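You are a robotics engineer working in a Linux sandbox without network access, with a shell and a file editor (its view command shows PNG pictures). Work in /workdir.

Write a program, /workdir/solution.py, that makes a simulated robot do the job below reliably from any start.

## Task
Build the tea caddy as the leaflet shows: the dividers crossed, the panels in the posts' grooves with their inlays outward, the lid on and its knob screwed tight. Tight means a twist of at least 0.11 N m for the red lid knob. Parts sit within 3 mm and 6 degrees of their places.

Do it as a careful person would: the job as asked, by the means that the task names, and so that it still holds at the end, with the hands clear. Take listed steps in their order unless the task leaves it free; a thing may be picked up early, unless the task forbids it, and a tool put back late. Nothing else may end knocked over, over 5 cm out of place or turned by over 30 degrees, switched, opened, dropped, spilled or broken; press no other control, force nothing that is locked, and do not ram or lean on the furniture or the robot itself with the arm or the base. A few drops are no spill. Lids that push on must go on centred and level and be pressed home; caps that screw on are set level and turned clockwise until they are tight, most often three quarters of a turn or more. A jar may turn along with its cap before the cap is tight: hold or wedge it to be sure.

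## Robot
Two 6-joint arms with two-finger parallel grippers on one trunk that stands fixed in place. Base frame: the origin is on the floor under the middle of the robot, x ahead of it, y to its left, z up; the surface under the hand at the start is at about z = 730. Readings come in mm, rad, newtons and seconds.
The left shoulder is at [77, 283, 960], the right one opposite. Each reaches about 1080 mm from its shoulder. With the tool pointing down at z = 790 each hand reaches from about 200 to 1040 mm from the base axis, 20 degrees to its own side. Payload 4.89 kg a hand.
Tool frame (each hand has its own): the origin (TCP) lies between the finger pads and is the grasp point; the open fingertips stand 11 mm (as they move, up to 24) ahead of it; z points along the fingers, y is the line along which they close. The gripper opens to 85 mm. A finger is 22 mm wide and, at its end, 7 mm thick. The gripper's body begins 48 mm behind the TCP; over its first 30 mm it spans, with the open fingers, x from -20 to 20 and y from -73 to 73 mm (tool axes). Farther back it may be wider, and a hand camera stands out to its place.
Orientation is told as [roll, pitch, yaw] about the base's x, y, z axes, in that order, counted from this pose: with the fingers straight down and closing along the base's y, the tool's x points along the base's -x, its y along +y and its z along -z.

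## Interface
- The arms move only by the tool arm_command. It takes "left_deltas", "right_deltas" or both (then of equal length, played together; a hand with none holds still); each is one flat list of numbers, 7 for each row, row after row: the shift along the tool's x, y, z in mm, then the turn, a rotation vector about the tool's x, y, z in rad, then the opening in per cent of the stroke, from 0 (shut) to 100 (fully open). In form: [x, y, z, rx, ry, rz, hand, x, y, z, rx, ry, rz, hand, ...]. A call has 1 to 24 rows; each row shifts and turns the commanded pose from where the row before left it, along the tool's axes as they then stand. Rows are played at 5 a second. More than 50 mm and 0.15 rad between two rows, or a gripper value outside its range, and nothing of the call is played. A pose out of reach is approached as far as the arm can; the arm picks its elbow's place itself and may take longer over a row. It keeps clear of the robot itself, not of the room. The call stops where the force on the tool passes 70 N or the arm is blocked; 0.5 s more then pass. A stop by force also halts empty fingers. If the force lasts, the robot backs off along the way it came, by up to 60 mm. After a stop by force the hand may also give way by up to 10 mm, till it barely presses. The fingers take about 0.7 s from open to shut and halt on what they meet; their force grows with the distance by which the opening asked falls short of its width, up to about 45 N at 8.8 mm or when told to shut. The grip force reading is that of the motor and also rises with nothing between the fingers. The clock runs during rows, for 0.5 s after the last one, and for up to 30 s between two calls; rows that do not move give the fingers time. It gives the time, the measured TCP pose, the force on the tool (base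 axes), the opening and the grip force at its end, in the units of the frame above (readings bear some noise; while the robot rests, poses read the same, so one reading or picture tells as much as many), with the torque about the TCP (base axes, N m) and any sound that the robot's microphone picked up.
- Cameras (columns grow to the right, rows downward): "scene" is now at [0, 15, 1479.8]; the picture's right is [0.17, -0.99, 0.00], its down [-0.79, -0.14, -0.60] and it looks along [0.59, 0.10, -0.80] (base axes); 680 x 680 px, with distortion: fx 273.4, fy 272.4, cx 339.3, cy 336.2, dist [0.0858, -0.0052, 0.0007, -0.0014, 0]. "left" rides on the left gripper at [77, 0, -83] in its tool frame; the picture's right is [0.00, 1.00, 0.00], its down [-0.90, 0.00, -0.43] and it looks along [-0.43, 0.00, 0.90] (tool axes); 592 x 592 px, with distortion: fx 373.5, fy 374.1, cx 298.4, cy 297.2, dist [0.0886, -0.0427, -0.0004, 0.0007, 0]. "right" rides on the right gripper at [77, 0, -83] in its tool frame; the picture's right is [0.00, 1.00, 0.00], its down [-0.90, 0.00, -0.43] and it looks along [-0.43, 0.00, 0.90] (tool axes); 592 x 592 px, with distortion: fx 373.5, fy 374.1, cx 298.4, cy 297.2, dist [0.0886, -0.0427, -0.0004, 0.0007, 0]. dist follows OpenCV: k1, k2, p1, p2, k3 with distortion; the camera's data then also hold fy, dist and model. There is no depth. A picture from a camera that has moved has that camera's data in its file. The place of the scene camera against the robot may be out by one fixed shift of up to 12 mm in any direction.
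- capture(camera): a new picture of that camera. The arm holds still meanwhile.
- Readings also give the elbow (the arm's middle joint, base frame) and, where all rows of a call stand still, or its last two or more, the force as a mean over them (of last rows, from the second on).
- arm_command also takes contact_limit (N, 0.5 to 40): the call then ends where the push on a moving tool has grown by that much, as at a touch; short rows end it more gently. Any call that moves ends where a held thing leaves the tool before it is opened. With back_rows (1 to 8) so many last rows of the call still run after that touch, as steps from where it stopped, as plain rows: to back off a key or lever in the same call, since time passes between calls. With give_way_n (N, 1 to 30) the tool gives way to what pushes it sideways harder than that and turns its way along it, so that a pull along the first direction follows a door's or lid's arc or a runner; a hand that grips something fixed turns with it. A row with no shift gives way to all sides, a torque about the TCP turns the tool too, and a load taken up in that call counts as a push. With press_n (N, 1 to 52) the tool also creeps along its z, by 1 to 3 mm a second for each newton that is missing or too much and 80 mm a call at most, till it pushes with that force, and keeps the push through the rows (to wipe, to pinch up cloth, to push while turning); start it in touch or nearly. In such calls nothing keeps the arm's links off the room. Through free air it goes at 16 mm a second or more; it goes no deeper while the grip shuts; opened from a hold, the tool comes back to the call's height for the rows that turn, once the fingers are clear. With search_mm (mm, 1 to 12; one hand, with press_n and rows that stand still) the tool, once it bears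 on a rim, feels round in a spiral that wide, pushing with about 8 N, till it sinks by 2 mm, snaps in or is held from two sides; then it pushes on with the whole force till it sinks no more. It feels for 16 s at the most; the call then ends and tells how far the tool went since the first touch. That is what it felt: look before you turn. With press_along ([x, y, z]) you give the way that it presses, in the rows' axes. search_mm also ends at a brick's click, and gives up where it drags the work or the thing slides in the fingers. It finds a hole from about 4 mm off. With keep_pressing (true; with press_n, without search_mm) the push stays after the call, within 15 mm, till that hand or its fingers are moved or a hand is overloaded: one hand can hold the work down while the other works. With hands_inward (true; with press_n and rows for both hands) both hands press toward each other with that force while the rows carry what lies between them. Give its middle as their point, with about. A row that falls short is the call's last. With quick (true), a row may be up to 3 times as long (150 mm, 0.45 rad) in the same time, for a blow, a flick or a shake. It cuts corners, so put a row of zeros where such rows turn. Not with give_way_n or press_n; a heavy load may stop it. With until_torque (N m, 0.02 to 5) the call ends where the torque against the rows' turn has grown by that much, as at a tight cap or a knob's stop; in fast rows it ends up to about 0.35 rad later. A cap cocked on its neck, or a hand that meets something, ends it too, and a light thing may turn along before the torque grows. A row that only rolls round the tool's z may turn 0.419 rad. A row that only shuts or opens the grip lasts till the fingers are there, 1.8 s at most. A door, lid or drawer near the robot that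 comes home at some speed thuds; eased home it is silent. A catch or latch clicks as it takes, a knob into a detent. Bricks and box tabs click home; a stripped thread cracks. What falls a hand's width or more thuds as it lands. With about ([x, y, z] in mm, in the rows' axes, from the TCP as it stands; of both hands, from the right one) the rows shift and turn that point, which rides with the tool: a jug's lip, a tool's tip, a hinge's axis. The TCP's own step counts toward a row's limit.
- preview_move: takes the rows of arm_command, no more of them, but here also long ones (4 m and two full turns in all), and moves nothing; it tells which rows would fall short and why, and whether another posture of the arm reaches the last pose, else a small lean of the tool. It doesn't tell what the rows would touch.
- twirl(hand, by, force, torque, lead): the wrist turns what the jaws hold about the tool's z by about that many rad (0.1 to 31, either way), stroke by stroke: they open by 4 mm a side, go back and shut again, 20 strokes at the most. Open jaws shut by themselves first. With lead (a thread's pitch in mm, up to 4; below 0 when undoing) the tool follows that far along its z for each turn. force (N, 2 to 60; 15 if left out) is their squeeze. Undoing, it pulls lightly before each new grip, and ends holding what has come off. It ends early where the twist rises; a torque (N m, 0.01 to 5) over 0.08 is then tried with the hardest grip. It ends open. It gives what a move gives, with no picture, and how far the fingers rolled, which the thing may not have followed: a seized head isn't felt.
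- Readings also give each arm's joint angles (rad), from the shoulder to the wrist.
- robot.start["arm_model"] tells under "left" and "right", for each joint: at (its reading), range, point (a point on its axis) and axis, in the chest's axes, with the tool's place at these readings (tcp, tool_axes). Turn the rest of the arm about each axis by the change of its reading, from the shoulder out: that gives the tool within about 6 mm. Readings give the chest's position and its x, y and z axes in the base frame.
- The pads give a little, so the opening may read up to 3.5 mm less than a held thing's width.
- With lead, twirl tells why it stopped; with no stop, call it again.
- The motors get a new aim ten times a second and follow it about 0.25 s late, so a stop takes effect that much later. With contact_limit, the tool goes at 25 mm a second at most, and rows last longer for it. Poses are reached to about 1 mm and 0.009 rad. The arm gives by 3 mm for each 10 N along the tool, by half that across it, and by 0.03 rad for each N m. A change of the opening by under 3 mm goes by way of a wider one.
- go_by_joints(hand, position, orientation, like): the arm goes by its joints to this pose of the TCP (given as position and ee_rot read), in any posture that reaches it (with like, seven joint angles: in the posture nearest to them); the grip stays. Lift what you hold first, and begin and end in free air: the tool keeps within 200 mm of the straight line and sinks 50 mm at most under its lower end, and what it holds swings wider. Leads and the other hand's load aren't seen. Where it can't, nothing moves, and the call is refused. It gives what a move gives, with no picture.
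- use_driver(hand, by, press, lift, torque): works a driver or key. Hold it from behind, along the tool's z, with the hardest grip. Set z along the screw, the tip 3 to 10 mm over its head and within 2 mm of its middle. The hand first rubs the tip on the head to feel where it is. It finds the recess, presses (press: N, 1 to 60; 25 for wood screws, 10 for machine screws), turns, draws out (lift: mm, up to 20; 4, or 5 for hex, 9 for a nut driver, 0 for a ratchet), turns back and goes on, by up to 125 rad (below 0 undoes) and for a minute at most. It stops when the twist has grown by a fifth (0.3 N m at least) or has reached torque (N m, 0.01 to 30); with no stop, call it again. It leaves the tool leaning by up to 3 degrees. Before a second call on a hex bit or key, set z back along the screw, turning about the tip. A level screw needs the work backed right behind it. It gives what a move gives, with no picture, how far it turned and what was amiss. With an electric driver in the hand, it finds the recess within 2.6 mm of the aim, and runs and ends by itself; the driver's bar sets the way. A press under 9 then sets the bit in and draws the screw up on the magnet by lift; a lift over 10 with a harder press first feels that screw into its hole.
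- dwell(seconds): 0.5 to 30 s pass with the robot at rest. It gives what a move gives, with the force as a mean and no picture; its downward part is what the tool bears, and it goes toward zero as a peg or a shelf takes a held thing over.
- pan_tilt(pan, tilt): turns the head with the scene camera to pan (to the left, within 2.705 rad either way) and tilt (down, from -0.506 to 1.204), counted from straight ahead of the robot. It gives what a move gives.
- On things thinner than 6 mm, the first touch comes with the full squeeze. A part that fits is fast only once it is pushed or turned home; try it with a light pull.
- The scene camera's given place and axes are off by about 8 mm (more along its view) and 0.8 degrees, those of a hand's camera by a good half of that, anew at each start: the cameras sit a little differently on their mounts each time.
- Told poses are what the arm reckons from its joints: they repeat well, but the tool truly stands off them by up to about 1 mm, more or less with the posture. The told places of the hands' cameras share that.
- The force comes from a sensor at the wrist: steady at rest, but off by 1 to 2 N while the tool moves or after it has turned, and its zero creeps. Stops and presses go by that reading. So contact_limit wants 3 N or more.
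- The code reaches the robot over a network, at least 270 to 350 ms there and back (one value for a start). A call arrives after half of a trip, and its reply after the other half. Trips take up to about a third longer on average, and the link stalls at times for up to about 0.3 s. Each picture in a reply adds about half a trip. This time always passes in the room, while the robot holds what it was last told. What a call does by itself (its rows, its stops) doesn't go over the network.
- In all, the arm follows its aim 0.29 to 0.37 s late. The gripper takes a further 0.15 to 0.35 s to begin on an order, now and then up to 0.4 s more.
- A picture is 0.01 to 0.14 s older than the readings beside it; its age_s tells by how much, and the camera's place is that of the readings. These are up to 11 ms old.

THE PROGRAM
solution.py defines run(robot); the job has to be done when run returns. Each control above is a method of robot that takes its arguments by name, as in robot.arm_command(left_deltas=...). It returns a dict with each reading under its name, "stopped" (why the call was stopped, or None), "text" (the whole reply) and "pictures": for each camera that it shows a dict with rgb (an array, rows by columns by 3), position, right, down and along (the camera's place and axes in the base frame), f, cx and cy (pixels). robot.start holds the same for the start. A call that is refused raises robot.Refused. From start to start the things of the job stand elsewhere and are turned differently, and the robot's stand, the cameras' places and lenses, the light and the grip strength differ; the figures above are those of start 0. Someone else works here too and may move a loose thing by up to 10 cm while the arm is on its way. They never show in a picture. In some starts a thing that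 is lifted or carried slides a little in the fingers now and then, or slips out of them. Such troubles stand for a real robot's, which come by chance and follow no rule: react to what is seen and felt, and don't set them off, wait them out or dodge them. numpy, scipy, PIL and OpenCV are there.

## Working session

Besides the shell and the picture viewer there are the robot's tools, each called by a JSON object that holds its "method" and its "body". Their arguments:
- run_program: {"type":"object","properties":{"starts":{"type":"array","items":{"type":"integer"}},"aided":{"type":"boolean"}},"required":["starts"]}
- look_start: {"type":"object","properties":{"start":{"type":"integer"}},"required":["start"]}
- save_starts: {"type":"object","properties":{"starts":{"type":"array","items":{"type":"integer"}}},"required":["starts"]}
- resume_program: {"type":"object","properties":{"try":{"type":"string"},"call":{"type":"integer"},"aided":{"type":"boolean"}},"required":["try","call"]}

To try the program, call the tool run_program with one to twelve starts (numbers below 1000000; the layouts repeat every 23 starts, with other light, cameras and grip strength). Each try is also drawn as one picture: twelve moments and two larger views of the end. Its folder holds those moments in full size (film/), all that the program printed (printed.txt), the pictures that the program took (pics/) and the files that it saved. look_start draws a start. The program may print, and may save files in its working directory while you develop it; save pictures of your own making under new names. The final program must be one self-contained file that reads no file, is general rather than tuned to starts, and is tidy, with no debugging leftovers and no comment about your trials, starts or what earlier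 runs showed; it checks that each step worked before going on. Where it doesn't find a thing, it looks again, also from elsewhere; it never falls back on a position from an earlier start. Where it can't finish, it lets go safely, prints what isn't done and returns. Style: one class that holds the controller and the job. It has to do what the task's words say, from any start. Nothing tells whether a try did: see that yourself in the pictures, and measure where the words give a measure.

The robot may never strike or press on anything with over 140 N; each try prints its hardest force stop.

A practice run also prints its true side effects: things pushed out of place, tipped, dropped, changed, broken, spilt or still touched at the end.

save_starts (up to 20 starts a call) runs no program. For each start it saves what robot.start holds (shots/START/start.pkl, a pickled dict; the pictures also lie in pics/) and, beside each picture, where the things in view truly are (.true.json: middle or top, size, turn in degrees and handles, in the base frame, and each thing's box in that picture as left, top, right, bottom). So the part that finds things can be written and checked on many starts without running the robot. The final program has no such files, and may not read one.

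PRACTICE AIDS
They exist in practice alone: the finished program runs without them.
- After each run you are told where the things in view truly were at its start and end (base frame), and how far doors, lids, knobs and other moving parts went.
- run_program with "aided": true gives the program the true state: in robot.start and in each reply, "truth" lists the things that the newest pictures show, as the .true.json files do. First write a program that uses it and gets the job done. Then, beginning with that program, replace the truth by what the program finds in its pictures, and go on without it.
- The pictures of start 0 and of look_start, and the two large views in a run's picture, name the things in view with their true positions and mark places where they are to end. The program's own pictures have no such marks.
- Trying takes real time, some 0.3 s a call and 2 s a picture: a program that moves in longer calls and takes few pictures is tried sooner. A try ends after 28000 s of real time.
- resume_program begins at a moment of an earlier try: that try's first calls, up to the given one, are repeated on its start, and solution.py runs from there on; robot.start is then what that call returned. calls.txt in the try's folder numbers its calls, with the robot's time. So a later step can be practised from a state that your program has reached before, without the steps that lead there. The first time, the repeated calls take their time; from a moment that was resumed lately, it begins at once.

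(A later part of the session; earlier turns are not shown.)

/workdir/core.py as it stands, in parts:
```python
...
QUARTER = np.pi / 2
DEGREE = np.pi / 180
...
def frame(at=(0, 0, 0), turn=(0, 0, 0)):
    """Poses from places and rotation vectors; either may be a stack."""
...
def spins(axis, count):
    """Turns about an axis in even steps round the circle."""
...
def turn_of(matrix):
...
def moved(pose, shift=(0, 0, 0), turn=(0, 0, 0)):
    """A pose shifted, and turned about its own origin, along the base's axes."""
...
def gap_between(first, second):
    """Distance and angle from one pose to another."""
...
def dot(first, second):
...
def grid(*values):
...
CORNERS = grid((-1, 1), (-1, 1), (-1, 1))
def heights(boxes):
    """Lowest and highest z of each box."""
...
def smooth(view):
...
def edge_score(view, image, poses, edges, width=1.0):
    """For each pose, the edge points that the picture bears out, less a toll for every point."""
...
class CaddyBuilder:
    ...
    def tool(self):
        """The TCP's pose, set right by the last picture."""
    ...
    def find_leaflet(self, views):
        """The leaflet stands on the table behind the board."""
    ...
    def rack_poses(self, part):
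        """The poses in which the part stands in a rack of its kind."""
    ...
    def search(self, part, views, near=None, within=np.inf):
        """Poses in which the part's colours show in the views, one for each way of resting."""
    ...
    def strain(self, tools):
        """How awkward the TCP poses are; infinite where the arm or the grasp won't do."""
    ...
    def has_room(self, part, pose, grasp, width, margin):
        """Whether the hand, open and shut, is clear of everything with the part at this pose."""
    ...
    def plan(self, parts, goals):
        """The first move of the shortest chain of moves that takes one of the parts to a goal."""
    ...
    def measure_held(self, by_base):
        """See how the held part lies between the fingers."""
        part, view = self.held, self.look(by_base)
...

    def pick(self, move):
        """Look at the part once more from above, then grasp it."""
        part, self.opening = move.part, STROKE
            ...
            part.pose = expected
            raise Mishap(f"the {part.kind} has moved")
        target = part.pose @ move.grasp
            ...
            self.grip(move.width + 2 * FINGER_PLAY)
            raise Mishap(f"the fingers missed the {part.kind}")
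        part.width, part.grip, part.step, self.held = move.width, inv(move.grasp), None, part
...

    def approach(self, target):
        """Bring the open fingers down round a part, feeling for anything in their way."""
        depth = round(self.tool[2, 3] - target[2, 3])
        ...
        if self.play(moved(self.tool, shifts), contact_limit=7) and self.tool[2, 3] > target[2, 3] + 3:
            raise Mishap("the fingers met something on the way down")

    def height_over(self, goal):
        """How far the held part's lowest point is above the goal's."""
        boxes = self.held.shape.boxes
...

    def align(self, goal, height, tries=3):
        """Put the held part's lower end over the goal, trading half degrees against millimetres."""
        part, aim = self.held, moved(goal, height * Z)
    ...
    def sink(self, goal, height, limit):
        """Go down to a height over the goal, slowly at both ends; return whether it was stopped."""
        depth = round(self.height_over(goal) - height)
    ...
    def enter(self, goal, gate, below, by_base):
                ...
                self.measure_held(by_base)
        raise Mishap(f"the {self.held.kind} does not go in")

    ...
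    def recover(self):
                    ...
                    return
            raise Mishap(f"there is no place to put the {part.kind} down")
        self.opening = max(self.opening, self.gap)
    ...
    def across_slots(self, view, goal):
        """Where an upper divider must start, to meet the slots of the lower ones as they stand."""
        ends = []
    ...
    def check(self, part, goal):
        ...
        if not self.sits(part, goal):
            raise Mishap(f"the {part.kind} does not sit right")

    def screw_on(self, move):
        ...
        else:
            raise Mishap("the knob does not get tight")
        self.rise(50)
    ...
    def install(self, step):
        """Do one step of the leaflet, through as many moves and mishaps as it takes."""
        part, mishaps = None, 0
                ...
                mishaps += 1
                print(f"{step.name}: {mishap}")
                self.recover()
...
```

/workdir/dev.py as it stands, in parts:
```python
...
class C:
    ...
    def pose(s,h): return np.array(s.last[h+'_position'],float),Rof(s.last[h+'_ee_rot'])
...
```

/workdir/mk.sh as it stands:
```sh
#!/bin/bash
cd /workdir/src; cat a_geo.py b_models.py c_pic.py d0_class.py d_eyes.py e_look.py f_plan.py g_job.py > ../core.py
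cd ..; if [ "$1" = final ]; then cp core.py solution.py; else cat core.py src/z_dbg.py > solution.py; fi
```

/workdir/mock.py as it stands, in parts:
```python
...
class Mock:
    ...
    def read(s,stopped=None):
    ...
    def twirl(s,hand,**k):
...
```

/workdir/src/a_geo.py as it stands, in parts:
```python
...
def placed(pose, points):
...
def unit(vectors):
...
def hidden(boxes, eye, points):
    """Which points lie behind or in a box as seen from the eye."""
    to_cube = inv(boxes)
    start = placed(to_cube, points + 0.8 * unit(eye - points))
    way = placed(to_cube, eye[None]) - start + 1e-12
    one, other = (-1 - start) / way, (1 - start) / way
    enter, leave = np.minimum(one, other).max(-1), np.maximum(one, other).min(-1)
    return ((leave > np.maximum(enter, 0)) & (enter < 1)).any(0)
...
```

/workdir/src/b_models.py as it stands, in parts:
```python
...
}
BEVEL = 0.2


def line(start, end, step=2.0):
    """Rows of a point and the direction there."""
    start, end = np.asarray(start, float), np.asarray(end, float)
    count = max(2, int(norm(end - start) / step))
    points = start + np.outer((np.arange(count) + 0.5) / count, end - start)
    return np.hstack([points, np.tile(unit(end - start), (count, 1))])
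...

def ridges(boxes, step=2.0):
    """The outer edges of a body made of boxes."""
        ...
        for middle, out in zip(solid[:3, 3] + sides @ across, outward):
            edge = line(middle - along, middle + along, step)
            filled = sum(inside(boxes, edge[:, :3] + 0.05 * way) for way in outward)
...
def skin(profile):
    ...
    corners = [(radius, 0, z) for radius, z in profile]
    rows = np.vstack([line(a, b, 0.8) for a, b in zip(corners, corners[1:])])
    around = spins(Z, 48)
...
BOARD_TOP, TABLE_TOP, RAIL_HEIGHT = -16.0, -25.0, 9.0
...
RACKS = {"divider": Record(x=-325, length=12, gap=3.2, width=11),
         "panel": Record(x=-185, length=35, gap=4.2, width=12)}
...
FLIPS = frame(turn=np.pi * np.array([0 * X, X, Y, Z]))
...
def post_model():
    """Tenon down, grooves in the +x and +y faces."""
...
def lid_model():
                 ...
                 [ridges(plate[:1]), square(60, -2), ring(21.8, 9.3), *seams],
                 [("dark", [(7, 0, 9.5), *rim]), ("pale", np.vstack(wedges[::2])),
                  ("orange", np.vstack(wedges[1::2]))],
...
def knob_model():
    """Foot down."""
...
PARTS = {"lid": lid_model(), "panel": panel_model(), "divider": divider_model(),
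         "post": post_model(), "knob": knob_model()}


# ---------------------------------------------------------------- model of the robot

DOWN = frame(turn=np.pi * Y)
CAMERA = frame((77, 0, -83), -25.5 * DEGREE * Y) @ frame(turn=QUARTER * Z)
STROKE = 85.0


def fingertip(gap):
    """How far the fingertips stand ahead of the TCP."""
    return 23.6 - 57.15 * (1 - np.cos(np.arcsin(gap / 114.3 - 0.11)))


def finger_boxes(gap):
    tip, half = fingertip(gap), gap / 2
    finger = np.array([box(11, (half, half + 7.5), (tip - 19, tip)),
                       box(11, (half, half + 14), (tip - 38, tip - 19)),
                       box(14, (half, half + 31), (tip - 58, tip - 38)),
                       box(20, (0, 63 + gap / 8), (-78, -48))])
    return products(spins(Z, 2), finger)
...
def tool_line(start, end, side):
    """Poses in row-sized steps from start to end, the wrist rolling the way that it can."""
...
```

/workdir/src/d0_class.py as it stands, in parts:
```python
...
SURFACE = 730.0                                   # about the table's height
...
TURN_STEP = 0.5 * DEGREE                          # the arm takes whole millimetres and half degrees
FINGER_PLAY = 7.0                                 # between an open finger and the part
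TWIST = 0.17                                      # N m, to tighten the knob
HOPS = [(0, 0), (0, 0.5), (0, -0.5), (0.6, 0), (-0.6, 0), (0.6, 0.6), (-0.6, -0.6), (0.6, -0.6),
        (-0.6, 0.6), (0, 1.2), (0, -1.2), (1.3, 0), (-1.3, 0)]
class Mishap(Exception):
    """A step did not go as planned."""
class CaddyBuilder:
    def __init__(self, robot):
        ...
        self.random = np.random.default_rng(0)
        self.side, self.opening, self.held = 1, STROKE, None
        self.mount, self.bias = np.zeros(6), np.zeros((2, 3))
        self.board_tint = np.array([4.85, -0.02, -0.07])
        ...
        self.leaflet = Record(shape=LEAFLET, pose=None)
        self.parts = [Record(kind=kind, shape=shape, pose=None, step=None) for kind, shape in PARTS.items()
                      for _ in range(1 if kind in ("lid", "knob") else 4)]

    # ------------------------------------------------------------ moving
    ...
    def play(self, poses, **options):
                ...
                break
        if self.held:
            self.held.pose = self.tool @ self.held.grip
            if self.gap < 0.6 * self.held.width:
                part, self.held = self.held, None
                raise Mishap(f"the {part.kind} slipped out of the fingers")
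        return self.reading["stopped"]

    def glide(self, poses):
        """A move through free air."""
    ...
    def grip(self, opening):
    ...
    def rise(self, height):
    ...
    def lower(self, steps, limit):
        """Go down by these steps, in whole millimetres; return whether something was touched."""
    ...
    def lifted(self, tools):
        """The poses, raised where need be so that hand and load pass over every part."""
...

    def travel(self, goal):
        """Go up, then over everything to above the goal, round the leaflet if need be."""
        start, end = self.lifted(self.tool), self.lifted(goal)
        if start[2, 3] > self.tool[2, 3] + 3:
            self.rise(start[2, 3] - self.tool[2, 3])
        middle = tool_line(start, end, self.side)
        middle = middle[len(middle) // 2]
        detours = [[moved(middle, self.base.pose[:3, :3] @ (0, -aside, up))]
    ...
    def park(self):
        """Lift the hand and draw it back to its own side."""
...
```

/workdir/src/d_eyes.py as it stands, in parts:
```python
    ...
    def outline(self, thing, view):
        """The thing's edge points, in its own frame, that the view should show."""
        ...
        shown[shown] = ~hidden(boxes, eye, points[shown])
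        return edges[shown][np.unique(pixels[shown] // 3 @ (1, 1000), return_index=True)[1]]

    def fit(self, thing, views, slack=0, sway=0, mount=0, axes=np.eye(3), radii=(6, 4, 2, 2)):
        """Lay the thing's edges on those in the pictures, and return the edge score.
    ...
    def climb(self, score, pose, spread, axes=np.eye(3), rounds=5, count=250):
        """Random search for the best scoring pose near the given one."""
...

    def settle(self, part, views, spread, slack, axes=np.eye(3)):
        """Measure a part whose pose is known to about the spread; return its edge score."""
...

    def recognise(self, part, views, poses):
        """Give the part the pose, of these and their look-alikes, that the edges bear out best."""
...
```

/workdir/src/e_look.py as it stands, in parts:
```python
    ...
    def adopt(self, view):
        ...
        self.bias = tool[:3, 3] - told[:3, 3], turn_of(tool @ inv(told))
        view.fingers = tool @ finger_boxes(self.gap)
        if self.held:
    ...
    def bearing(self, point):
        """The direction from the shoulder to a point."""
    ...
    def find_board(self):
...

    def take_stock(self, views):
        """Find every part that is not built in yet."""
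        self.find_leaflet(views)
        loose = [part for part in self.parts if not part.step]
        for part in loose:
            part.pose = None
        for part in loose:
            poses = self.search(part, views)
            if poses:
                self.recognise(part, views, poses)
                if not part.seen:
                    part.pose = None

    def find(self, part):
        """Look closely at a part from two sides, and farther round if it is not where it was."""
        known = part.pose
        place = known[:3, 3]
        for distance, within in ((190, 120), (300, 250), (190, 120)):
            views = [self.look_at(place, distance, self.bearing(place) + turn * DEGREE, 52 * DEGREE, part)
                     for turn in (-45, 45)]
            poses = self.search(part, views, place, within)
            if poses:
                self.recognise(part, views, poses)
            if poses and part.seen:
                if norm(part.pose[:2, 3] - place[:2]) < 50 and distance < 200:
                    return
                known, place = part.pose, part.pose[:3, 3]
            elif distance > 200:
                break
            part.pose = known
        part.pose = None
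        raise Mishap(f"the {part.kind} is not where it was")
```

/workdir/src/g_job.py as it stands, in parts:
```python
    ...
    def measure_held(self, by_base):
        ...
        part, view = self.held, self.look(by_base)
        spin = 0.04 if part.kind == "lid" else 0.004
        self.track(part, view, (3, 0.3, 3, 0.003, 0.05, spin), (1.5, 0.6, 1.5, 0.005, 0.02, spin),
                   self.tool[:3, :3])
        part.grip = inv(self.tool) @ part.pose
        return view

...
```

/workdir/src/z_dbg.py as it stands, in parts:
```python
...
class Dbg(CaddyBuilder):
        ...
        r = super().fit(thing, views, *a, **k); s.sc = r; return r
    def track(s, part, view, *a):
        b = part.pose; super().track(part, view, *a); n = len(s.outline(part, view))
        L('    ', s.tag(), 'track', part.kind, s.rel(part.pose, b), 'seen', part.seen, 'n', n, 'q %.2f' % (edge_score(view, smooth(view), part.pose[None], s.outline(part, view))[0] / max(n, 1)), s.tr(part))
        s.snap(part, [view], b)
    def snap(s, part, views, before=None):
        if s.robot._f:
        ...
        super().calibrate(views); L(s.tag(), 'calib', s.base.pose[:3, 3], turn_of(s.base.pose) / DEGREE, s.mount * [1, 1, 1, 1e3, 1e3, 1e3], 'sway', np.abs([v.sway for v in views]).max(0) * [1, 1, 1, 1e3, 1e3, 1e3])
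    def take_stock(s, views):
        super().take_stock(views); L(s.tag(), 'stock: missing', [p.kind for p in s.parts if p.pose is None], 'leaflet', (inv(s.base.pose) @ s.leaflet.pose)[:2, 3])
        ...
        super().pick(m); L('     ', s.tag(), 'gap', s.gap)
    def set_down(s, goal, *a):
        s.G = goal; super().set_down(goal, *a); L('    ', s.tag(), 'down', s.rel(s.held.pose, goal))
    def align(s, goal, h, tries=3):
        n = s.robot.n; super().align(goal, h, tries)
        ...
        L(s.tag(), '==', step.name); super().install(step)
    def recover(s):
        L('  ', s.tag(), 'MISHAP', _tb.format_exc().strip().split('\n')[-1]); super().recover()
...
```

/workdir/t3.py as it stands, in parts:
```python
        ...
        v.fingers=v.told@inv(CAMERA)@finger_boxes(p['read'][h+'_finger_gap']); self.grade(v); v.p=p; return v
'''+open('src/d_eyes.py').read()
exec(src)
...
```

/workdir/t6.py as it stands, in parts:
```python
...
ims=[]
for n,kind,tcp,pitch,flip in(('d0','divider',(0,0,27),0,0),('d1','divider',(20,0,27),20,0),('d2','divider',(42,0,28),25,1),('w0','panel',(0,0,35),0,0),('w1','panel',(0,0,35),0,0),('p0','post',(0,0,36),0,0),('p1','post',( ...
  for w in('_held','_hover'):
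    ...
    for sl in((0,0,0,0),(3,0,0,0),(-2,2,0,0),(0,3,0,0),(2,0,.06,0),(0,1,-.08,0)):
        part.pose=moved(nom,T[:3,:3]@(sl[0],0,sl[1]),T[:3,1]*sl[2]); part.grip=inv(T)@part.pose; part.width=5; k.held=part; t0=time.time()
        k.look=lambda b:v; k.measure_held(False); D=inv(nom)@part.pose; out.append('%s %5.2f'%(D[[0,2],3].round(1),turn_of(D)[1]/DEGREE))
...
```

```bash
cd /workdir; cp -r src src_v1; python3 - <<'E'
import re
def sub(f,a,b):
    s=open('src/'+f).read(); assert s.count(a)==1,(f,a,s.count(a)); open('src/'+f,'w').write(s.replace(a,b))
sub('a_geo.py','''    """Which points lie behind or in a box as seen from the eye."""
    to_cube = inv(boxes)
    start = placed(to_cube, points + 0.8 * unit(eye - points))
    way = placed(to_cube, eye[None]) - start + 1e-12
    one, other = (-1 - start) / way, (1 - start) / way
''','''    """Which points lie behind or well inside a box as seen from the eye."""
    to_cube, core = inv(boxes), 1 - 0.25 / norm(boxes[:, None, :3, :3], axis=2)
    start = placed(to_cube, points)
    way = placed(to_cube, eye[None]) - start + 1e-12
    one, other = (-core - start) / way, (core - start) / way
''')
sub('b_models.py','BEVEL = 0.2','BEVEL = 0.15')
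sub('b_models.py','''def line(start, end, step=2.0):
    """Rows of a point and the direction there."""
    start, end = np.asarray(start, float), np.asarray(end, float)
    count = max(2, int(norm(end - start) / step))
''','''def line(start, end, least=6, step=4.5):
    """Rows of a point and the direction there; short edges get more than their share."""
    start, end = np.asarray(start, float), np.asarray(end, float)
    count = least + int(norm(end - start) / step)
''')
sub('b_models.py','def ridges(boxes, step=2.0):','def ridges(boxes):')
sub('b_models.py','edge = line(middle - along, middle + along, step)','edge = line(middle - along, middle + along)')
sub('b_models.py','line(a, b, 0.8) for','line(a, b, 1, 0.8) for')
sub('b_models.py','[("dark", [(7, 0, 9.5), *rim])','[("dark", [(16, 0, 9.5), *rim])')
sub('d_eyes.py','np.unique(pixels[shown] // 3 @ (1, 1000)','np.unique(pixels[shown] // 2 @ (1, 1000)')
s=open('src/d_eyes.py').read()
a=s.index('    def settle('); b=s.index('    def recognise(')
s=s[:a]+'''    def settle(self, part, views, spread, slack, axes=np.eye(3), count=200):
        """Measure a part whose pose is known to about the spread; return its edge score."""
        def score(poses):
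            return sum(edge_score(view, image, poses, edges, 1.5) for view, image, edges in shown)

        shown = [(view, smooth(view), self.outline(part, view)) for view in views]
        part.pose, _ = self.climb(score, part.pose, spread, axes, 4, count)
        return self.fit(part, views, slack, axes=axes, radii=(4, 3, 2))

    def track(self, part, view, slack, spread, axes=np.eye(3)):
        """Measure a part that should be within the slack of its pose.

        Return whether it has clearly shifted, by something like the spread, instead.
        """
        score = self.fit(part, [view], slack, axes=axes, radii=(4, 3, 2))
        steady = part.pose, part.seen
        shifted = self.settle(part, [view], spread, slack, axes, 1200) > score + 3 + 0.03 * abs(score)
        if not shifted:
            part.pose, part.seen = steady
        return shifted

'''+s[b:]
open('src/d_eyes.py','w').write(s)
sub('e_look.py','finger_boxes(self.gap)','finger_boxes(self.gap + 1)')
sub('g_job.py','''        spin = 0.04 if part.kind == "lid" else 0.004
        self.track(part, view, (3, 0.3, 3, 0.003, 0.05, spin), (1.5, 0.6, 1.5, 0.005, 0.02, spin),
                   self.tool[:3, :3])
        part.grip = inv(self.tool) @ part.pose
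''','''        part.pose, spin = self.tool @ part.first_grip, 0.04 * (part.kind == "lid")
        slid = self.track(part, view, (0.8, 0.6, 0.3, 0.005, 0.012, 0.005 + spin), (3, 0, 3, 0, 0.05, spin),
                          self.tool[:3, :3])
        part.grip = inv(self.tool) @ part.pose
        if slid:
            part.first_grip = part.grip
''')
E
./mk.sh; sed -i 's/(20,0,27),20/(-20,0,27),20/; s/(42,0,28),25/(-42,0,28),25/; s/part.grip=inv(T)@part.pose;/part.first_grip=part.grip=inv(T)@part.pose;/' t6.py
sed -i 's/^V=\[load(n) for n in .*/V=[load(n) for n in "d0_after d0_hover d1_after d1_hover d2_hover d0_held d1_held w0_held p0_held".split()][:5]/' t6.py; python3 t6.py
```

```text
[-4.32 -2.15  0.9   3.89  1.08  2.37] [0.36 1.05 0.76 0.   0.   0.  ]
d0_held fit-nom [1.13 0.23 0.64] [-0.02 -0.23  0.12] truth-nom [ 0.59  0.05 -0.04] 0 True 0.19s
       [1.1 0.7] -0.23 [1.1 0.7] -0.25 [1.  0.8] -0.17 [1.1 0.8] -0.19 [1.1 0.8] -0.20
d0_hover fit-nom [ 1.17 -0.14  0.58] [-0.13 -0.32 -0.14] truth-nom [0.6  0.32 0.74] 0 True 0.17s
       [1.1 0.7] -0.33 [1.1 0.8] -0.32 [1.  0.9] -0.25 [1.1 0.8] -0.27 [1.1 0.8] -0.32
d1_held fit-nom [0.81 0.02 0.18] [ 0.    0.04 -0.11] truth-nom [ 0.67 -0.37 -0.82] 0 True 0.14s
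       [0.3 0.4]  0.06 [ 1.3 -0.1] -0.13 [ 1.2 -0. ] -0.13 [0.8 0.2]  0.02 [1.1 0. ] -0.06
d1_hover fit-nom [ 0.61 -0.04  0.15] [ 0.16  0.06 -0.15] truth-nom [ 0.77  0.81 -1.07] 0 True 0.14s
       [0.9 0. ] -0.00 [ 2.5 -0.9] -0.70 [ 1.4 -0.3] -0.29 [0.9 0. ]  0.02 [ 1.1 -0.1] -0.06
d2_held fit-nom [ 0.09 -0.05 -0.1 ] [ 0.01  0.07 -0.02] truth-nom [-0.35 -0.18  1.41] 180 True 0.09s
       [-0.2 -0.3] -0.01 [-0.2 -0.3]  0.00 [0.7 0.2]  0.15 [ 0.3 -0. ]  0.12 [ 0.2 -0.1]  0.09
d2_hover fit-nom [-2.1   0.08 -1.5 ] [-0.29 -1.26  0.12] truth-nom [-1.14  0.19  0.59] 180 True 0.13s
       [-2.8 -2.1] -1.36 [-0.3 -0.7] -0.94 [-0.9 -0.9] -1.04 [-2.2 -1.6] -1.25 [-2.1 -1.5] -1.27
w0_held fit-nom [ 0.42  0.62 -0.05] [ 0.29 -0.18  0.7 ] truth-nom [ 0.2   0.4  -0.28] 0 True 0.17s
       [ 1.1 -3.5]  0.20 [ 0.9 -2. ] -0.03 [ 1. -3.]  0.11 [ 0.5 -0.4] -0.16 [ 1.2 -3.8]  0.20
w0_hover fit-nom [ 0.45 -0.31 -0.15] [ 0.16 -0.12 -0.62] truth-nom [ 0.13  0.39 -0.45] 1 True 0.11s
       [-2.6  0.1] -0.16 [ 1. -2.] -0.14 [ 1.1 -3. ]  0.00 [-0.1  0.6]  0.35 [0.2 0.1]  0.02
w1_held fit-nom [ 0.12  0.37 -0.08] [ 0.03 -0.18  0.36] truth-nom [-0.21  0.09 -0.51] 0 True 0.15s
       [-1.8  0. ]  0.35 [ 0.6 -2. ] -0.05 [ 0.7 -3. ]  0.10 [-2.5  0. ]  3.18 [ 0.1 -0.2] -0.21
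w1_hover fit-nom [ 0.36 -0.13  0.09] [-0.2  -0.44  0.22] truth-nom [ 0.42 -0.01 -0.24] 1 True 0.14s
       [-0.5  1.2]  0.37 [0.3 0.2] -0.39 [ 0.5 -0.1] -0.54 [-0.3  0.9]  0.14 [-0.6  1.2]  0.36
p0_held fit-nom [-0.09  1.44  0.21] [ 0.15 -0.06  0.12] truth-nom [0.12 0.82 0.05] 0 True 0.13s
       [-0.3 -1.9] -0.14 [-0.3 -1.8] -0.10 [-0.2 -0.8] -0.29 [-0.2 -0.7] -0.12 [-0.2 -0.9] -0.21
p0_hover fit-nom [-0.27  1.44  0.25] [ 0.32 -0.17  0.09] truth-nom [ 0.76  0.94 -0.09] 0 True 0.12s
       [-0.3  0.4] -0.15 [-0.3 -1.8] -0.04 [-0.3 -0.4] -0.12 [-0.3 -0.3] -0.11 [-0.3 -0.6] -0.18
p1_held fit-nom [-0.41 -0.52 -0.3 ] [ 0.23  0.59 -0.1 ] truth-nom [-0.67 -0.77 -0.93] 1 True 0.10s
       [-0.5 -2.1]  0.47 [-0.4 -2.1]  0.38 [-0.5 -2.4]  0.53 [-0.5 -2. ]  0.54 [-0.5 -2.6]  0.58
p1_hover fit-nom [-0.21 -0.76 -0.22] [ 0.    0.21 -0.03] truth-nom [-0.77 -0.34 -0.59] 1 True 0.10s
       [-0.3 -0.7]  0.28 [-0.2 -1.8]  0.07 [-0.3 -0.9]  0.18 [-0.3 -0.7]  0.23 [-0.3 -0.7]  0.25
p2_held fit-nom [-0.03  0.4   0.11] [ 0.38 -0.13 -0.01] truth-nom [-0.48 -0.39 -0.14] 0 True 0.11s
       [-0.2 -2.5]  0.11 [-0.2 -1.9]  0.07 [-0.  -1.6] -0.15 [ 0. -0.] -0.02 [-0.1 -0.7] -0.08
p2_hover fit-nom [ 0.1   0.55 -0.24] [-0.64 -0.01 -0.09] truth-nom [-0.17  0.92 -0.01] 0 True 0.11s
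       [-0.1 -2.1] -0.05 [-0.1 -1.9] -0.00 [ 0.  -2.3] -0.25 [-0.  -1.5] -0.01 [-0.  -1.8] -0.04
```

View /workdir/m1.png

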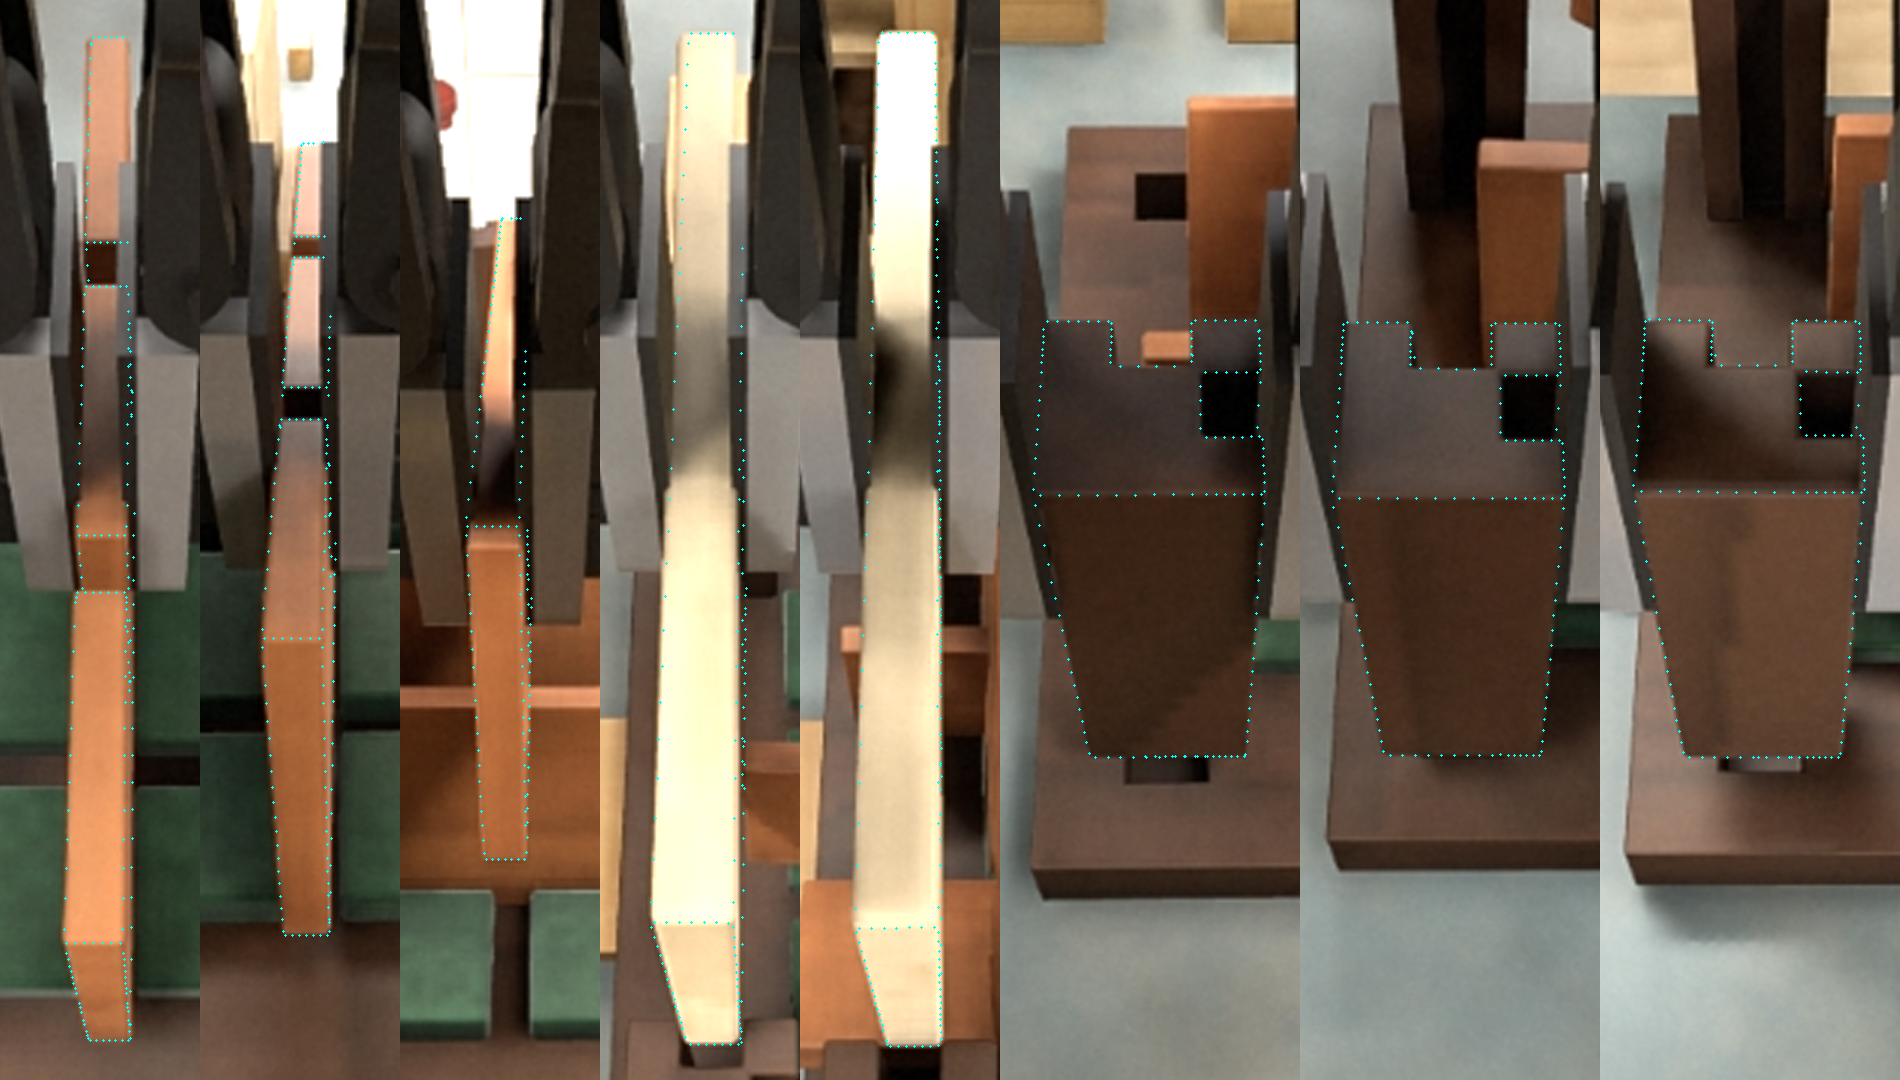

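```bash
cd /workdir; python3 - <<'E'
def sub(f,a,b):
    s=open('src/'+f).read(); assert s.count(a)==1,(f,a,s.count(a)); open('src/'+f,'w').write(s.replace(a,b))
sub('b_models.py','least=6, step=4.5','least=8, step=6.0')
sub('e_look.py','finger_boxes(self.gap + 1)','finger_boxes(max(self.gap - 1.5, 0))')
sub('d0_class.py','''        self.side, self.opening, self.held = 1, STROKE, None
''','''        self.side, self.opening, self.held, self.astray = 1, STROKE, None, None
''')
sub('d0_class.py','''        self.parts = [Record(kind=kind, shape=shape, pose=None, step=None) for kind, shape in PARTS.items()
                      for _ in range(1 if kind in ("lid", "knob") else 4)]
''','''        self.parts = [Record(kind=kind, shape=shape, pose=None, sure=False, step=None)
                      for kind, shape in PARTS.items() for _ in range(1 if kind in ("lid", "knob") else 4)]
        self.lid, self.knob = self.parts[0], self.parts[-1]
''')
sub('d0_class.py','''                part, self.held = self.held, None
''','''                part, self.held = self.held, None
                part.pose[2, 3] = self.base.pose[2, 3]
''')
sub('d0_class.py','''    def travel(self, goal):
        """Go up, then over everything to above the goal, round the leaflet if need be."""
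        start, end = self.lifted(self.tool), self.lifted(goal)
        if start[2, 3] > self.tool[2, 3] + 3:
            self.rise(start[2, 3] - self.tool[2, 3])
        middle = tool_line(start, end, self.side)
''','''    def get_clear(self):
        height = self.lifted(self.tool)[2, 3] - self.tool[2, 3]
        if height > 3:
            self.rise(height)

    def travel(self, goal):
        """Go up, then over everything to above the goal, round the leaflet if need be."""
        self.get_clear()
        end = self.lifted(goal)
        middle = tool_line(self.tool, end, self.side)
''')
sub('d0_class.py','''        if self.held:
            self.held.pose = self.tool @ self.held.grip
''','''        if self.held:
            self.held.pose = self.tool @ self.held.grip
''')
s=open('src/e_look.py').read()
a=s.index('    def take_stock(')
s=s[:a]+'''    def take_stock(self, views):
        """Find every part that is not built in yet."""
        self.find_leaflet(views)
        loose = [part for part in self.parts if not part.step]
        for part in loose:
            part.pose = None
        for part in loose:
            poses = self.search(part, views)
            if poses:
                self.recognise(part, views, poses)
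                part.sure = any(gap_between(part.pose, rack)[0] < 5 for rack in self.rack_poses(part))
                if not part.seen:
                    part.pose = None

    def look_round(self):
        self.astray = None
        self.take_stock(self.sweep(self.random.uniform(-40, 40)))

    def side_views(self, part, distance):
        place = part.pose[:3, 3]
        return [self.look_at(place, distance, self.bearing(place) + turn * DEGREE, 52 * DEGREE, part)
                for turn in (-45, 45)]

    def find(self, part):
        """Look closely at a part from two sides, and farther round if it is not where it was."""
        for distance, within in ((190, 120), (300, 250), (190, 120)):
            known, views = part.pose, self.side_views(part, distance)
            self.recognise(part, views, self.search(part, views, known[:3, 3], within) + [known])
            part.sure = part.seen and distance < 200 and gap_between(part.pose, known)[0] < 50
            if part.sure:
                return
            if not part.seen:
                part.pose = known
                if distance > 200:
                    break
        self.look_round()

'''
open('src/e_look.py','w').write(s)
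E
cat > src/g_job.py <<'E'
    # ------------------------------------------------------------ handling

    def measure_held(self, by_base):
        """See how the held part lies between the fingers."""
        part, view = self.held, self.look(by_base)
        part.pose, spin = self.tool @ part.first_grip, 0.04 * (part is self.lid)
        slid = self.track(part, view, (0.8, 0.3, 0.3, 0.003, 0.012, 0.002 + spin), (3, 0, 3, 0, 0.05, spin),
                          self.tool[:3, :3])
        part.grip = inv(self.tool) @ part.pose
        if slid:
            part.first_grip = part.grip
        return view

    def pick(self, move):
        """Look at the part once more from above, then grasp it."""
        part, self.opening = move.part, STROKE
        self.travel(part.pose @ move.grasp)
        expected, part.sure, self.astray = part.pose, False, part
        self.track(part, self.look(), (1.5, 1.5, 0.3, 0.005, 0.005, 0.03), (3, 3, 0, 0, 0, 0.04))
        if not part.seen or gap_between(part.pose, expected)[0] > 6:
            part.pose = expected
            raise Mishap(f"the {part.kind} has moved")
        target = part.pose @ move.grasp
        self.opening = min(move.width + 2 * FINGER_PLAY, STROKE)
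        above = moved(target, Z * round(self.tool[2, 3] - target[2, 3]))
        self.glide([*tool_line(self.tool, above, self.side)] + [above] * 4)
        self.approach(target)
        self.grip(0)
        if not -3.5 < self.gap - move.width < 2.5:
            self.grip(move.width + 2 * FINGER_PLAY)
            raise Mishap(f"the fingers missed the {part.kind}")
        part.width, part.grip, self.held = move.width, inv(move.grasp), part
        part.grip[[0, 2], 3] = (inv(self.tool) @ part.pose)[[0, 2], 3]
        part.first_grip = part.grip

    def approach(self, target):
        """Bring the open fingers down round a part, feeling for anything in their way."""
        depth = round(self.tool[2, 3] - target[2, 3])
        count = max(depth // 5, 1)
        shifts = np.round(np.outer(np.arange(1, count + 1) / count, -depth * Z)
                          + (target[:3, 3] - self.tool[:3, 3]) * (1, 1, 0))
        if self.play(moved(self.tool, shifts), contact_limit=7) and self.tool[2, 3] > target[2, 3] + 3:
            raise Mishap("the fingers met something on the way down")

    def height_over(self, goal):
        """How far the held part's lowest point is above the goal's."""
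        boxes = self.held.shape.boxes
        return heights(self.held.pose @ boxes)[0].min() - heights(goal @ boxes)[0].min()

    def align(self, goal, height, tries=3):
        """Put the held part's lower end over the goal, trading half degrees against millimetres."""
        part, aim = self.held, moved(goal, height * Z)
        keys = CORNERS * np.minimum(part.shape.half, (50, 50, np.inf))
        keys = keys[np.argsort(keys @ goal[2, :3])[:4]]
        for _ in range(tries):
            turns = np.round(turn_of(aim @ inv(part.pose)) / TURN_STEP) + grid(*[(-1, 0, 1)] * 3)
            turns = np.vstack([np.zeros(3), turns * TURN_STEP])
            poses = moved(self.tool, turn=turns) @ part.grip
            errors = placed(aim, keys) - placed(poses, keys)
            shifts = np.round(errors.mean(1))
            shifts[0] = 0
            left = (errors - shifts[:, None]) * (1, 1, 0.15)
            costs = np.sqrt(dot(left, left).mean(1)) + 10 * norm(turn_of(aim @ inv(poses)), axis=1)
            costs[0] -= 0.1
            best = costs.argmin()
            if best == 0:
                break
            self.glide(tool_line(self.tool, moved(self.tool, shifts[best], turns[best]), self.side))

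    def sink(self, goal, height, limit):
        """Go down to a height over the goal, slowly at both ends; return whether it was stopped."""
        depth = round(self.height_over(goal) - height)
        fast = max(depth - 8, 0) // 3
        steps = [1] * min(depth, 6) + [3] * fast + [1] * (depth - 6 - 3 * fast)
        return bool(steps) and self.lower(steps, limit)

    def enter(self, goal, gate, below, by_base):
        """Take the held part past a narrow opening, gate mm over the goal, and on to below."""
        for count, hop in enumerate(HOPS):
            self.align(moved(goal, goal[:3, :2] @ hop), gate + 2.5)
            if not self.sink(goal, below, 4) or self.height_over(goal) < gate - 2.5:
                return
            self.rise(3)
            if count % 3 == 0:
                self.measure_held(by_base)
        raise Mishap(f"the {self.held.kind} does not go in")

    def bring(self, goal, height, by_base):
        """Carry the held part to a height over the goal; return the view from there."""
        self.travel(goal @ inv(self.held.grip))
        self.measure_held(by_base)
        self.align(goal, self.height_over(goal), tries=1)
        depth = round(self.height_over(goal) - height)
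        if self.lower([5] * (depth // 5) + [depth % 5], 7):
            raise Mishap(f"the {self.held.kind} met something on the way down")
        return self.measure_held(by_base)

    def seat(self, goal):
        """Lower the held part until it bears on its seat."""
        for limit in (5, 8, 12):
            self.sink(goal, -5, limit)
            if self.height_over(goal) < 1.2:
                break
        if not -4 < self.height_over(goal) < 2.5:
            raise Mishap(f"the {self.held.kind} does not reach its seat")

    def release(self):
        part, self.held = self.held, None
        self.grip(part.width + 2 * FINGER_PLAY)
        self.get_clear()
        self.grip(STROKE)

    def put_down(self, rest):
        """Leave the held part on the table or, on its end, in a rack."""
        if self.held.kind in RACKS and abs(rest[2, 0]) > 0.7:
            self.bring(rest, RAIL_HEIGHT + 5, False)
            self.enter(rest, RAIL_HEIGHT, 0, False)
        else:
            self.bring(rest, 8, False)
            self.align(rest, 4, tries=2)
        self.seat(rest)
        self.release()

    def put_aside(self):
        """Put the held part down wherever the present grasp allows."""
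        part = self.held
        rests, grasp = self.rests(part), inv(part.grip)
        costs = self.strain(rests @ grasp) + self.random.uniform(0, 0.5, len(rests))
        for rest in rests[np.argsort(costs)[:np.isfinite(costs).sum()]]:
            if self.has_room(part, rest, grasp, part.width, 1.5):
                return self.put_down(rest)
        raise Mishap(f"there is no place to put the {part.kind} down")

    def withdraw(self):
        """Let go of what is held, on whatever lies below it, and take the hand away."""
        if self.held:
            self.lower([4] * int((self.held.pose[2, 3] - SURFACE) / 4 + 2), 6)
            self.release()
        if self.leaflet.pose is not None:
            self.get_clear()
        self.park()

    # ------------------------------------------------------------ the job

    def place(self, step):
        """The poses on the base in which a part fulfils the step."""
        return self.base.pose @ step.poses

    def across_slots(self, view, goal):
        """Where an upper divider must start, to meet the slots of the lower ones as they stand."""
        ends = []
        for part in self.parts:
            if part.kind == "divider" and part.step and not part.step.crossing:
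                self.fit(part, [view], (0.5, 0.1, 0.1, 0.003, 0.002, 0.002), axes=part.pose[:3, :3],
                         radii=(4, 2, 2))
                slots = placed(inv(goal) @ part.pose, np.array([(-19, 0, 0), (19, 0, 0)]))
                ends.append(slots[abs(slots[:, 1]).argmin(), :2])
        (x0, y0), (x1, y1) = ends
        return goal @ frame((0, (y0 + y1) / 2, 0), Z * 0.6 * (y1 - y0) / (x1 - x0))

    def insert(self, goal, step):
        """Take the held part through the step's openings, or just straighten it if it is in."""
        distance, angle = gap_between(self.held.pose, goal)
        if distance < 8 and angle < 0.3 and abs(self.height_over(goal)) < 2:
            self.rise(2)
            self.measure_held(True)
            self.align(goal, 2)
        else:
            view = self.bring(goal, step.gates[0] + 5, True)
            start = self.across_slots(view, goal) if step.crossing else goal
            for gate, below in zip(step.gates, step.gates[1:]):
                self.enter(start, gate, below + 2.5, True)
            self.enter(goal, step.gates[-1], 1, True)
        self.seat(goal)
        self.release()

    def screw_on(self, goal):
        """Set the held knob on the lid's stud, turn it until it is tight and return its seat."""
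        def on_lid():
            return frame(placed(self.lid.pose, KNOB_SEAT[None])[0], turn_of(goal))

        view = self.bring(on_lid(), 2 * THREAD + 5, False)
        self.fit(self.lid, [view], (1, 1, 0.5, 0.003, 0.003, 0.01), radii=(5, 3, 2))
        thread = moved(on_lid(), THREAD * Z)
        self.enter(thread, THREAD, 1, False)
        self.seat(thread)
        self.held, upright = None, self.tool
        for _ in range(6):
            self.reading = self.robot.twirl(hand=self.hand, by=9, force=20, torque=TWIST, lead=PITCH)
            self.opening = self.gap
            if "torque" in (self.reading["stopped"] or ""):
                self.get_clear()
                return on_lid()
            shift = np.round(upright[:3, 3] - self.tool[:3, 3]) * (1, 1, 0)
            self.glide([moved(self.tool, shift, np.cross(self.tool[:3, 2], upright[:3, 2]))])
        raise Mishap("the knob does not get tight")

    def sits(self, part, goal):
        distance, angle = gap_between(part.pose, goal)
        if part is self.knob:
            angle = 0
        return part.seen and distance < (1.2 if part.kind == "divider" else 2) and angle < 3.5 * DEGREE

    def check(self, part, goal):
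        """See that the part sits at its goal; if that is in doubt, look again from two sides."""
        part.pose = goal
        self.track(part, self.look(by_base=True), (1, 1, 0.4, 0.01, 0.01, 0.03), (2, 2, 1, 0.02, 0.02, 0.08))
        if not self.sits(part, goal):
            part.pose = goal
            self.settle(part, self.side_views(part, 200), (2, 2, 2, 0.04, 0.04, 0.08),
                        (2, 2, 2, 0.05, 0.05, 0.1), count=600)
        if not self.sits(part, goal):
            raise Mishap(f"the {part.kind} does not sit right")

    def choose(self, step):
        """The next move for the step; a part that has strayed onto the base comes first."""
        astray = self.astray
        if astray and not astray.sure:
            self.find(astray)
        loose = [part for part in self.parts
                 if part.kind == step.kind and not part.step and part.pose is not None]
        if not loose:
            self.look_round()
            raise Mishap(f"no {step.kind} was in sight")
        on_base = [part for part in loose if gap_between(part.pose, self.base.pose)[0] < 130]
        return self.plan(on_base or loose, self.place(step))

    def advance(self, step):
        """One move toward the step's end: a closer look, a change of grasp or the fitting itself."""
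        self.get_clear()
        if self.held:
            return self.put_aside()
        move = self.choose(step)
        part = move.part
        if not part.sure:
            return self.find(part)
        self.pick(move)
        if not move.final:
            return self.put_down(move.target)
        if part is self.knob:
            self.check(part, self.screw_on(move.target))
        else:
            self.insert(move.target, step)
            self.check(part, move.target)
        part.step, part.goal, self.astray = step, move.target, None

    def done(self, step):
        return any(part.step is step for part in self.parts)

    def install(self, step):
        """Do one step of the leaflet, through as many moves and mishaps as it takes."""
        mishaps = 0
        for _ in range(25):
            try:
                self.advance(step)
            except (Mishap, self.robot.Refused) as mishap:
                print(f"{step.name}: {mishap}")
                mishaps += 1
            if self.done(step):
                return
            if mishaps > 5:
                break
        raise Mishap(f"gave up on {step.name}")

    def square_lid(self):
        """Tightening the knob may turn the lid along; if so, lift it by its boss and set it back."""
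        lid, knob = self.lid, self.knob
        lid.shape = Record(**vars(lid.shape))
        lid.shape.boxes = np.vstack([lid.shape.boxes, frame(KNOB_SEAT) @ knob.shape.boxes])
        knob.pose = None
        try:
            self.check(lid, lid.goal)
        except Mishap:
            step, lid.step, lid.sure = lid.step, None, lid.seen
            self.install(step)

    def build(self):
        self.find_board()
        views = self.circle_base() + self.sweep()
        self.calibrate(views)
        self.take_stock(views)
        for step in STEPS:
            self.install(step)
        self.square_lid()

    def run(self):
        for work in (self.build, self.withdraw):
            try:
                work()
            except (Mishap, self.robot.Refused) as mishap:
                print(f"Stopped: {mishap}")
        undone = [step.name for step in STEPS if not self.done(step)]
        print("Not done: " + ", ".join(undone) if undone else "The caddy is built.")


def run(robot):
    CaddyBuilder(robot).run()
E
python3 - <<'E'
def sub(f,a,b):
    s=open('/workdir/src/'+f).read(); assert s.count(a)==1,(f,a,s.count(a)); open('/workdir/src/'+f,'w').write(s.replace(a,b))
sub('b_models.py','''         "post": post_model(), "knob": knob_model()}

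''','''         "post": post_model(), "knob": knob_model()}
KNOB_SEAT = 24.5 * Z                              # the tight knob's middle in the lid's frame
THREAD, PITCH = 4.0, 1.0                          # the stud's threaded length and its lead


def leaflet_step(name, kind, place, turn, alike, gates=()):
    """A part's poses on the base, and how high above them it must pass narrow openings."""
    poses = frame(turn=turn * QUARTER * Z) @ frame(place) @ alike
    return Record(name=name, kind=kind, poses=poses, gates=gates, crossing=len(gates) > 1)


STEPS = (
    [leaflet_step("a lower divider", "divider", (0, 19, 20), turn, FLIPS[[0, 3]], [5]) for turn in (0, 2)]
    + [leaflet_step("an upper divider", "divider", (0, 19, 20), turn, FLIPS[1:3], [40, 20, 5])
       for turn in (1, 3)]
    + [leaflet_step("a post", "post", (-60, -60, 23), turn, FLIPS[:1], [10]) for turn in range(4)]
    + [leaflet_step("a panel", "panel", (0, -60, 28), turn, FLIPS[[0, 2]], [56]) for turn in (2, 0, 1, 3)]
    + [leaflet_step("the lid", "lid", (0, 0, 66.75), 0, FLIPS[[0, 3]], [7]),
       leaflet_step("the knob", "knob", 66.75 * Z + KNOB_SEAT, 0, spins(Z, 24))])

''')
sub('g_job.py','''    def place(self, step):
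        """The poses on the base in which a part fulfils the step."""
        return self.base.pose @ step.poses

''','')
sub('g_job.py','self.place(step)','self.base.pose @ step.poses')
s=open('/workdir/src/z_dbg.py').read()
a=s.index('    def track('); b=s.index('    def snap(')
s=s[:a]+'''    def track(s, part, view, *a):
        b = part.pose; r = super().track(part, view, *a); n = len(s.outline(part, view))
        L('    ', s.tag(), 'track', part.kind, s.rel(part.pose, b), 'seen', part.seen, 'SHIFT' * int(r), 'n', n, 'q %.2f' % (edge_score(view, smooth(view), part.pose[None], s.outline(part, view))[0] / max(n, 1)), s.tr(part))
        s.snap(part, [view], b); return r
'''+s[b:]
a=s.index('    def set_down('); b=s.index('    def align(')
s=s[:a]+'''    def bring(s, goal, *a):
        s.G = goal; return super().bring(goal, *a)
    def insert(s, goal, step):
        s.G = goal; return super().insert(goal, step)
    def seat(s, goal):
        super().seat(goal); L('    ', s.tag(), 'seated', s.rel(s.held.pose, goal))
'''+s[b:]
a=s.index('    def recover('); 
s=s[:a]+'''    def advance(s, step):
        try: super().advance(step)
        except Exception as e:
            L('  ', s.tag(), 'MISHAP', repr(e)); raise
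    def make_view(s, picture, mount):
        if s.robot._f:
            with open('state.pkl', 'ab') as f: _pk.dump((s.robot.n, s.side, s.mount, s.base.pose, s.leaflet.pose, s.board_tint, [(p.kind, p.pose, p is s.held, getattr(p, 'first_grip', None), p.step and p.step.name) for p in s.parts]), f)
        return super().make_view(picture, mount)
def run(robot, keep=True, log='log.txt'):
    _LOG[0] = open(log, 'w')
    b = Dbg(_Rec(robot, keep))
    try: b.run()
    except Exception:
        L(_tb.format_exc()); print(_tb.format_exc()[-300:])
    L(b.tag(), 'END', [st.name for st in STEPS if not b.done(st)])
    return b
'''
open('/workdir/src/z_dbg.py','w').write(s)
E
cd /workdir; ./mk.sh; export OMP_NUM_THREADS=1; (timeout 500 python3 mock.py 7 > /tmp/o7.txt 2>&1 &) ; timeout 500 python3 mock.py 4; sleep 5; cat /tmp/o7.txt; grep -h "==\|MISHAP\|check\|MOCK\|pick\|Error\|SHIFT" /tmp/mock4.txt | cut -c1-190
```

```text
an upper divider: no way was found to grasp the divider
an upper divider: no way was found to grasp the divider
an upper divider: no way was found to grasp the divider
an upper divider: no way was found to grasp the divider
an upper divider: no way was found to grasp the divider
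an upper divider: no way was found to grasp the divider
Stopped: gave up on an upper divider
Not done: an upper divider, a post, a post, a post, a post, a panel, a panel, a panel, a panel, the lid, the knob
4 sim 212 s, 142 calls, cpu 33, picks 5, minc 99.0 3
#31 t44 cpu20 == a lower divider
   #31 t44 cpu20 pick divider [-324.63  -64.92    3.9 ] [-0.    0.02 -0.05] final w 5.0 tcp [ 0. -0. 26.] lean 0>0 roll 33>54 reach 757>626
     #49 t73 cpu22 check [0.03 0.22 0.04] [0.15 0.06 0.02] True
#49 t73 cpu22 == a lower divider
   #49 t73 cpu22 pick divider [-324.56    3.01    4.01] [0.01 0.   0.02] REST [200. -22.   4.] [  0.     0.   -60.02] w 5.0 tcp [15. -0. 26.] lean 0>0 roll 37>7 reach 793>505
     #51 t76 cpu23 track divider [-0.24  0.29  0.03] [ 0.38 -0.09 -0.14] seen True SHIFT n 198 q 0.43 
   #68 t105 cpu25 pick divider [199.83 -21.99   4.12] [  0.36   0.63 -59.96] final w 5.0 tcp [-0.  0. 26.] lean 1>0 roll 7>52 reach 516>592
     #85 t129 cpu27 check [-0.06  0.16 -0.18] [ 0.23 -0.14 -0.03] True
#85 t129 cpu27 == an upper divider
   #85 t129 cpu27 pick divider [-324.59   70.84    3.94] [179.85   0.07  -0.07] REST [200. -22.   4.] [155.87 -90.03  -0.  ] w 5.0 tcp [ 34.   0. -26.] lean 15>15 roll 43>8 reach 791>427
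     #87 t131 cpu28 track divider [-0.08 -0.31 -0.16] [0.28 0.2  0.19] seen True SHIFT n 162 q 0.43 
   #104 t161 cpu29 pick divider [199.88 -21.67   3.55] [-155.94   89.84    0.18] final w 5.0 tcp [  0.   0. -26.] lean 0>0 roll 7>-39 reach 519>618
     #112 t172 cpu30 track divider [ 0.58 -0.16 -0.59] [ 0.27  0.5  -0.01] seen True SHIFT n 114 q 0.38 
     #141 t207 cpu32 check [-0.81 -0.66 -0.33] [-0.2  -0.14  0.2 ] True
#141 t207 cpu32 == an upper divider
   #141 t207 cpu32 MISHAP Mishap('no way was found to grasp the divider')
   #141 t207 cpu32 MISHAP Mishap('no way was found to grasp the divider')
   #141 t207 cpu32 MISHAP Mishap('no way was found to grasp the divider')
   #141 t207 cpu33 MISHAP Mishap('no way was found to grasp the divider')
   #141 t207 cpu33 MISHAP Mishap('no way was found to grasp the divider')
   #141 t207 cpu33 MISHAP Mishap('no way was found to grasp the divider')
```

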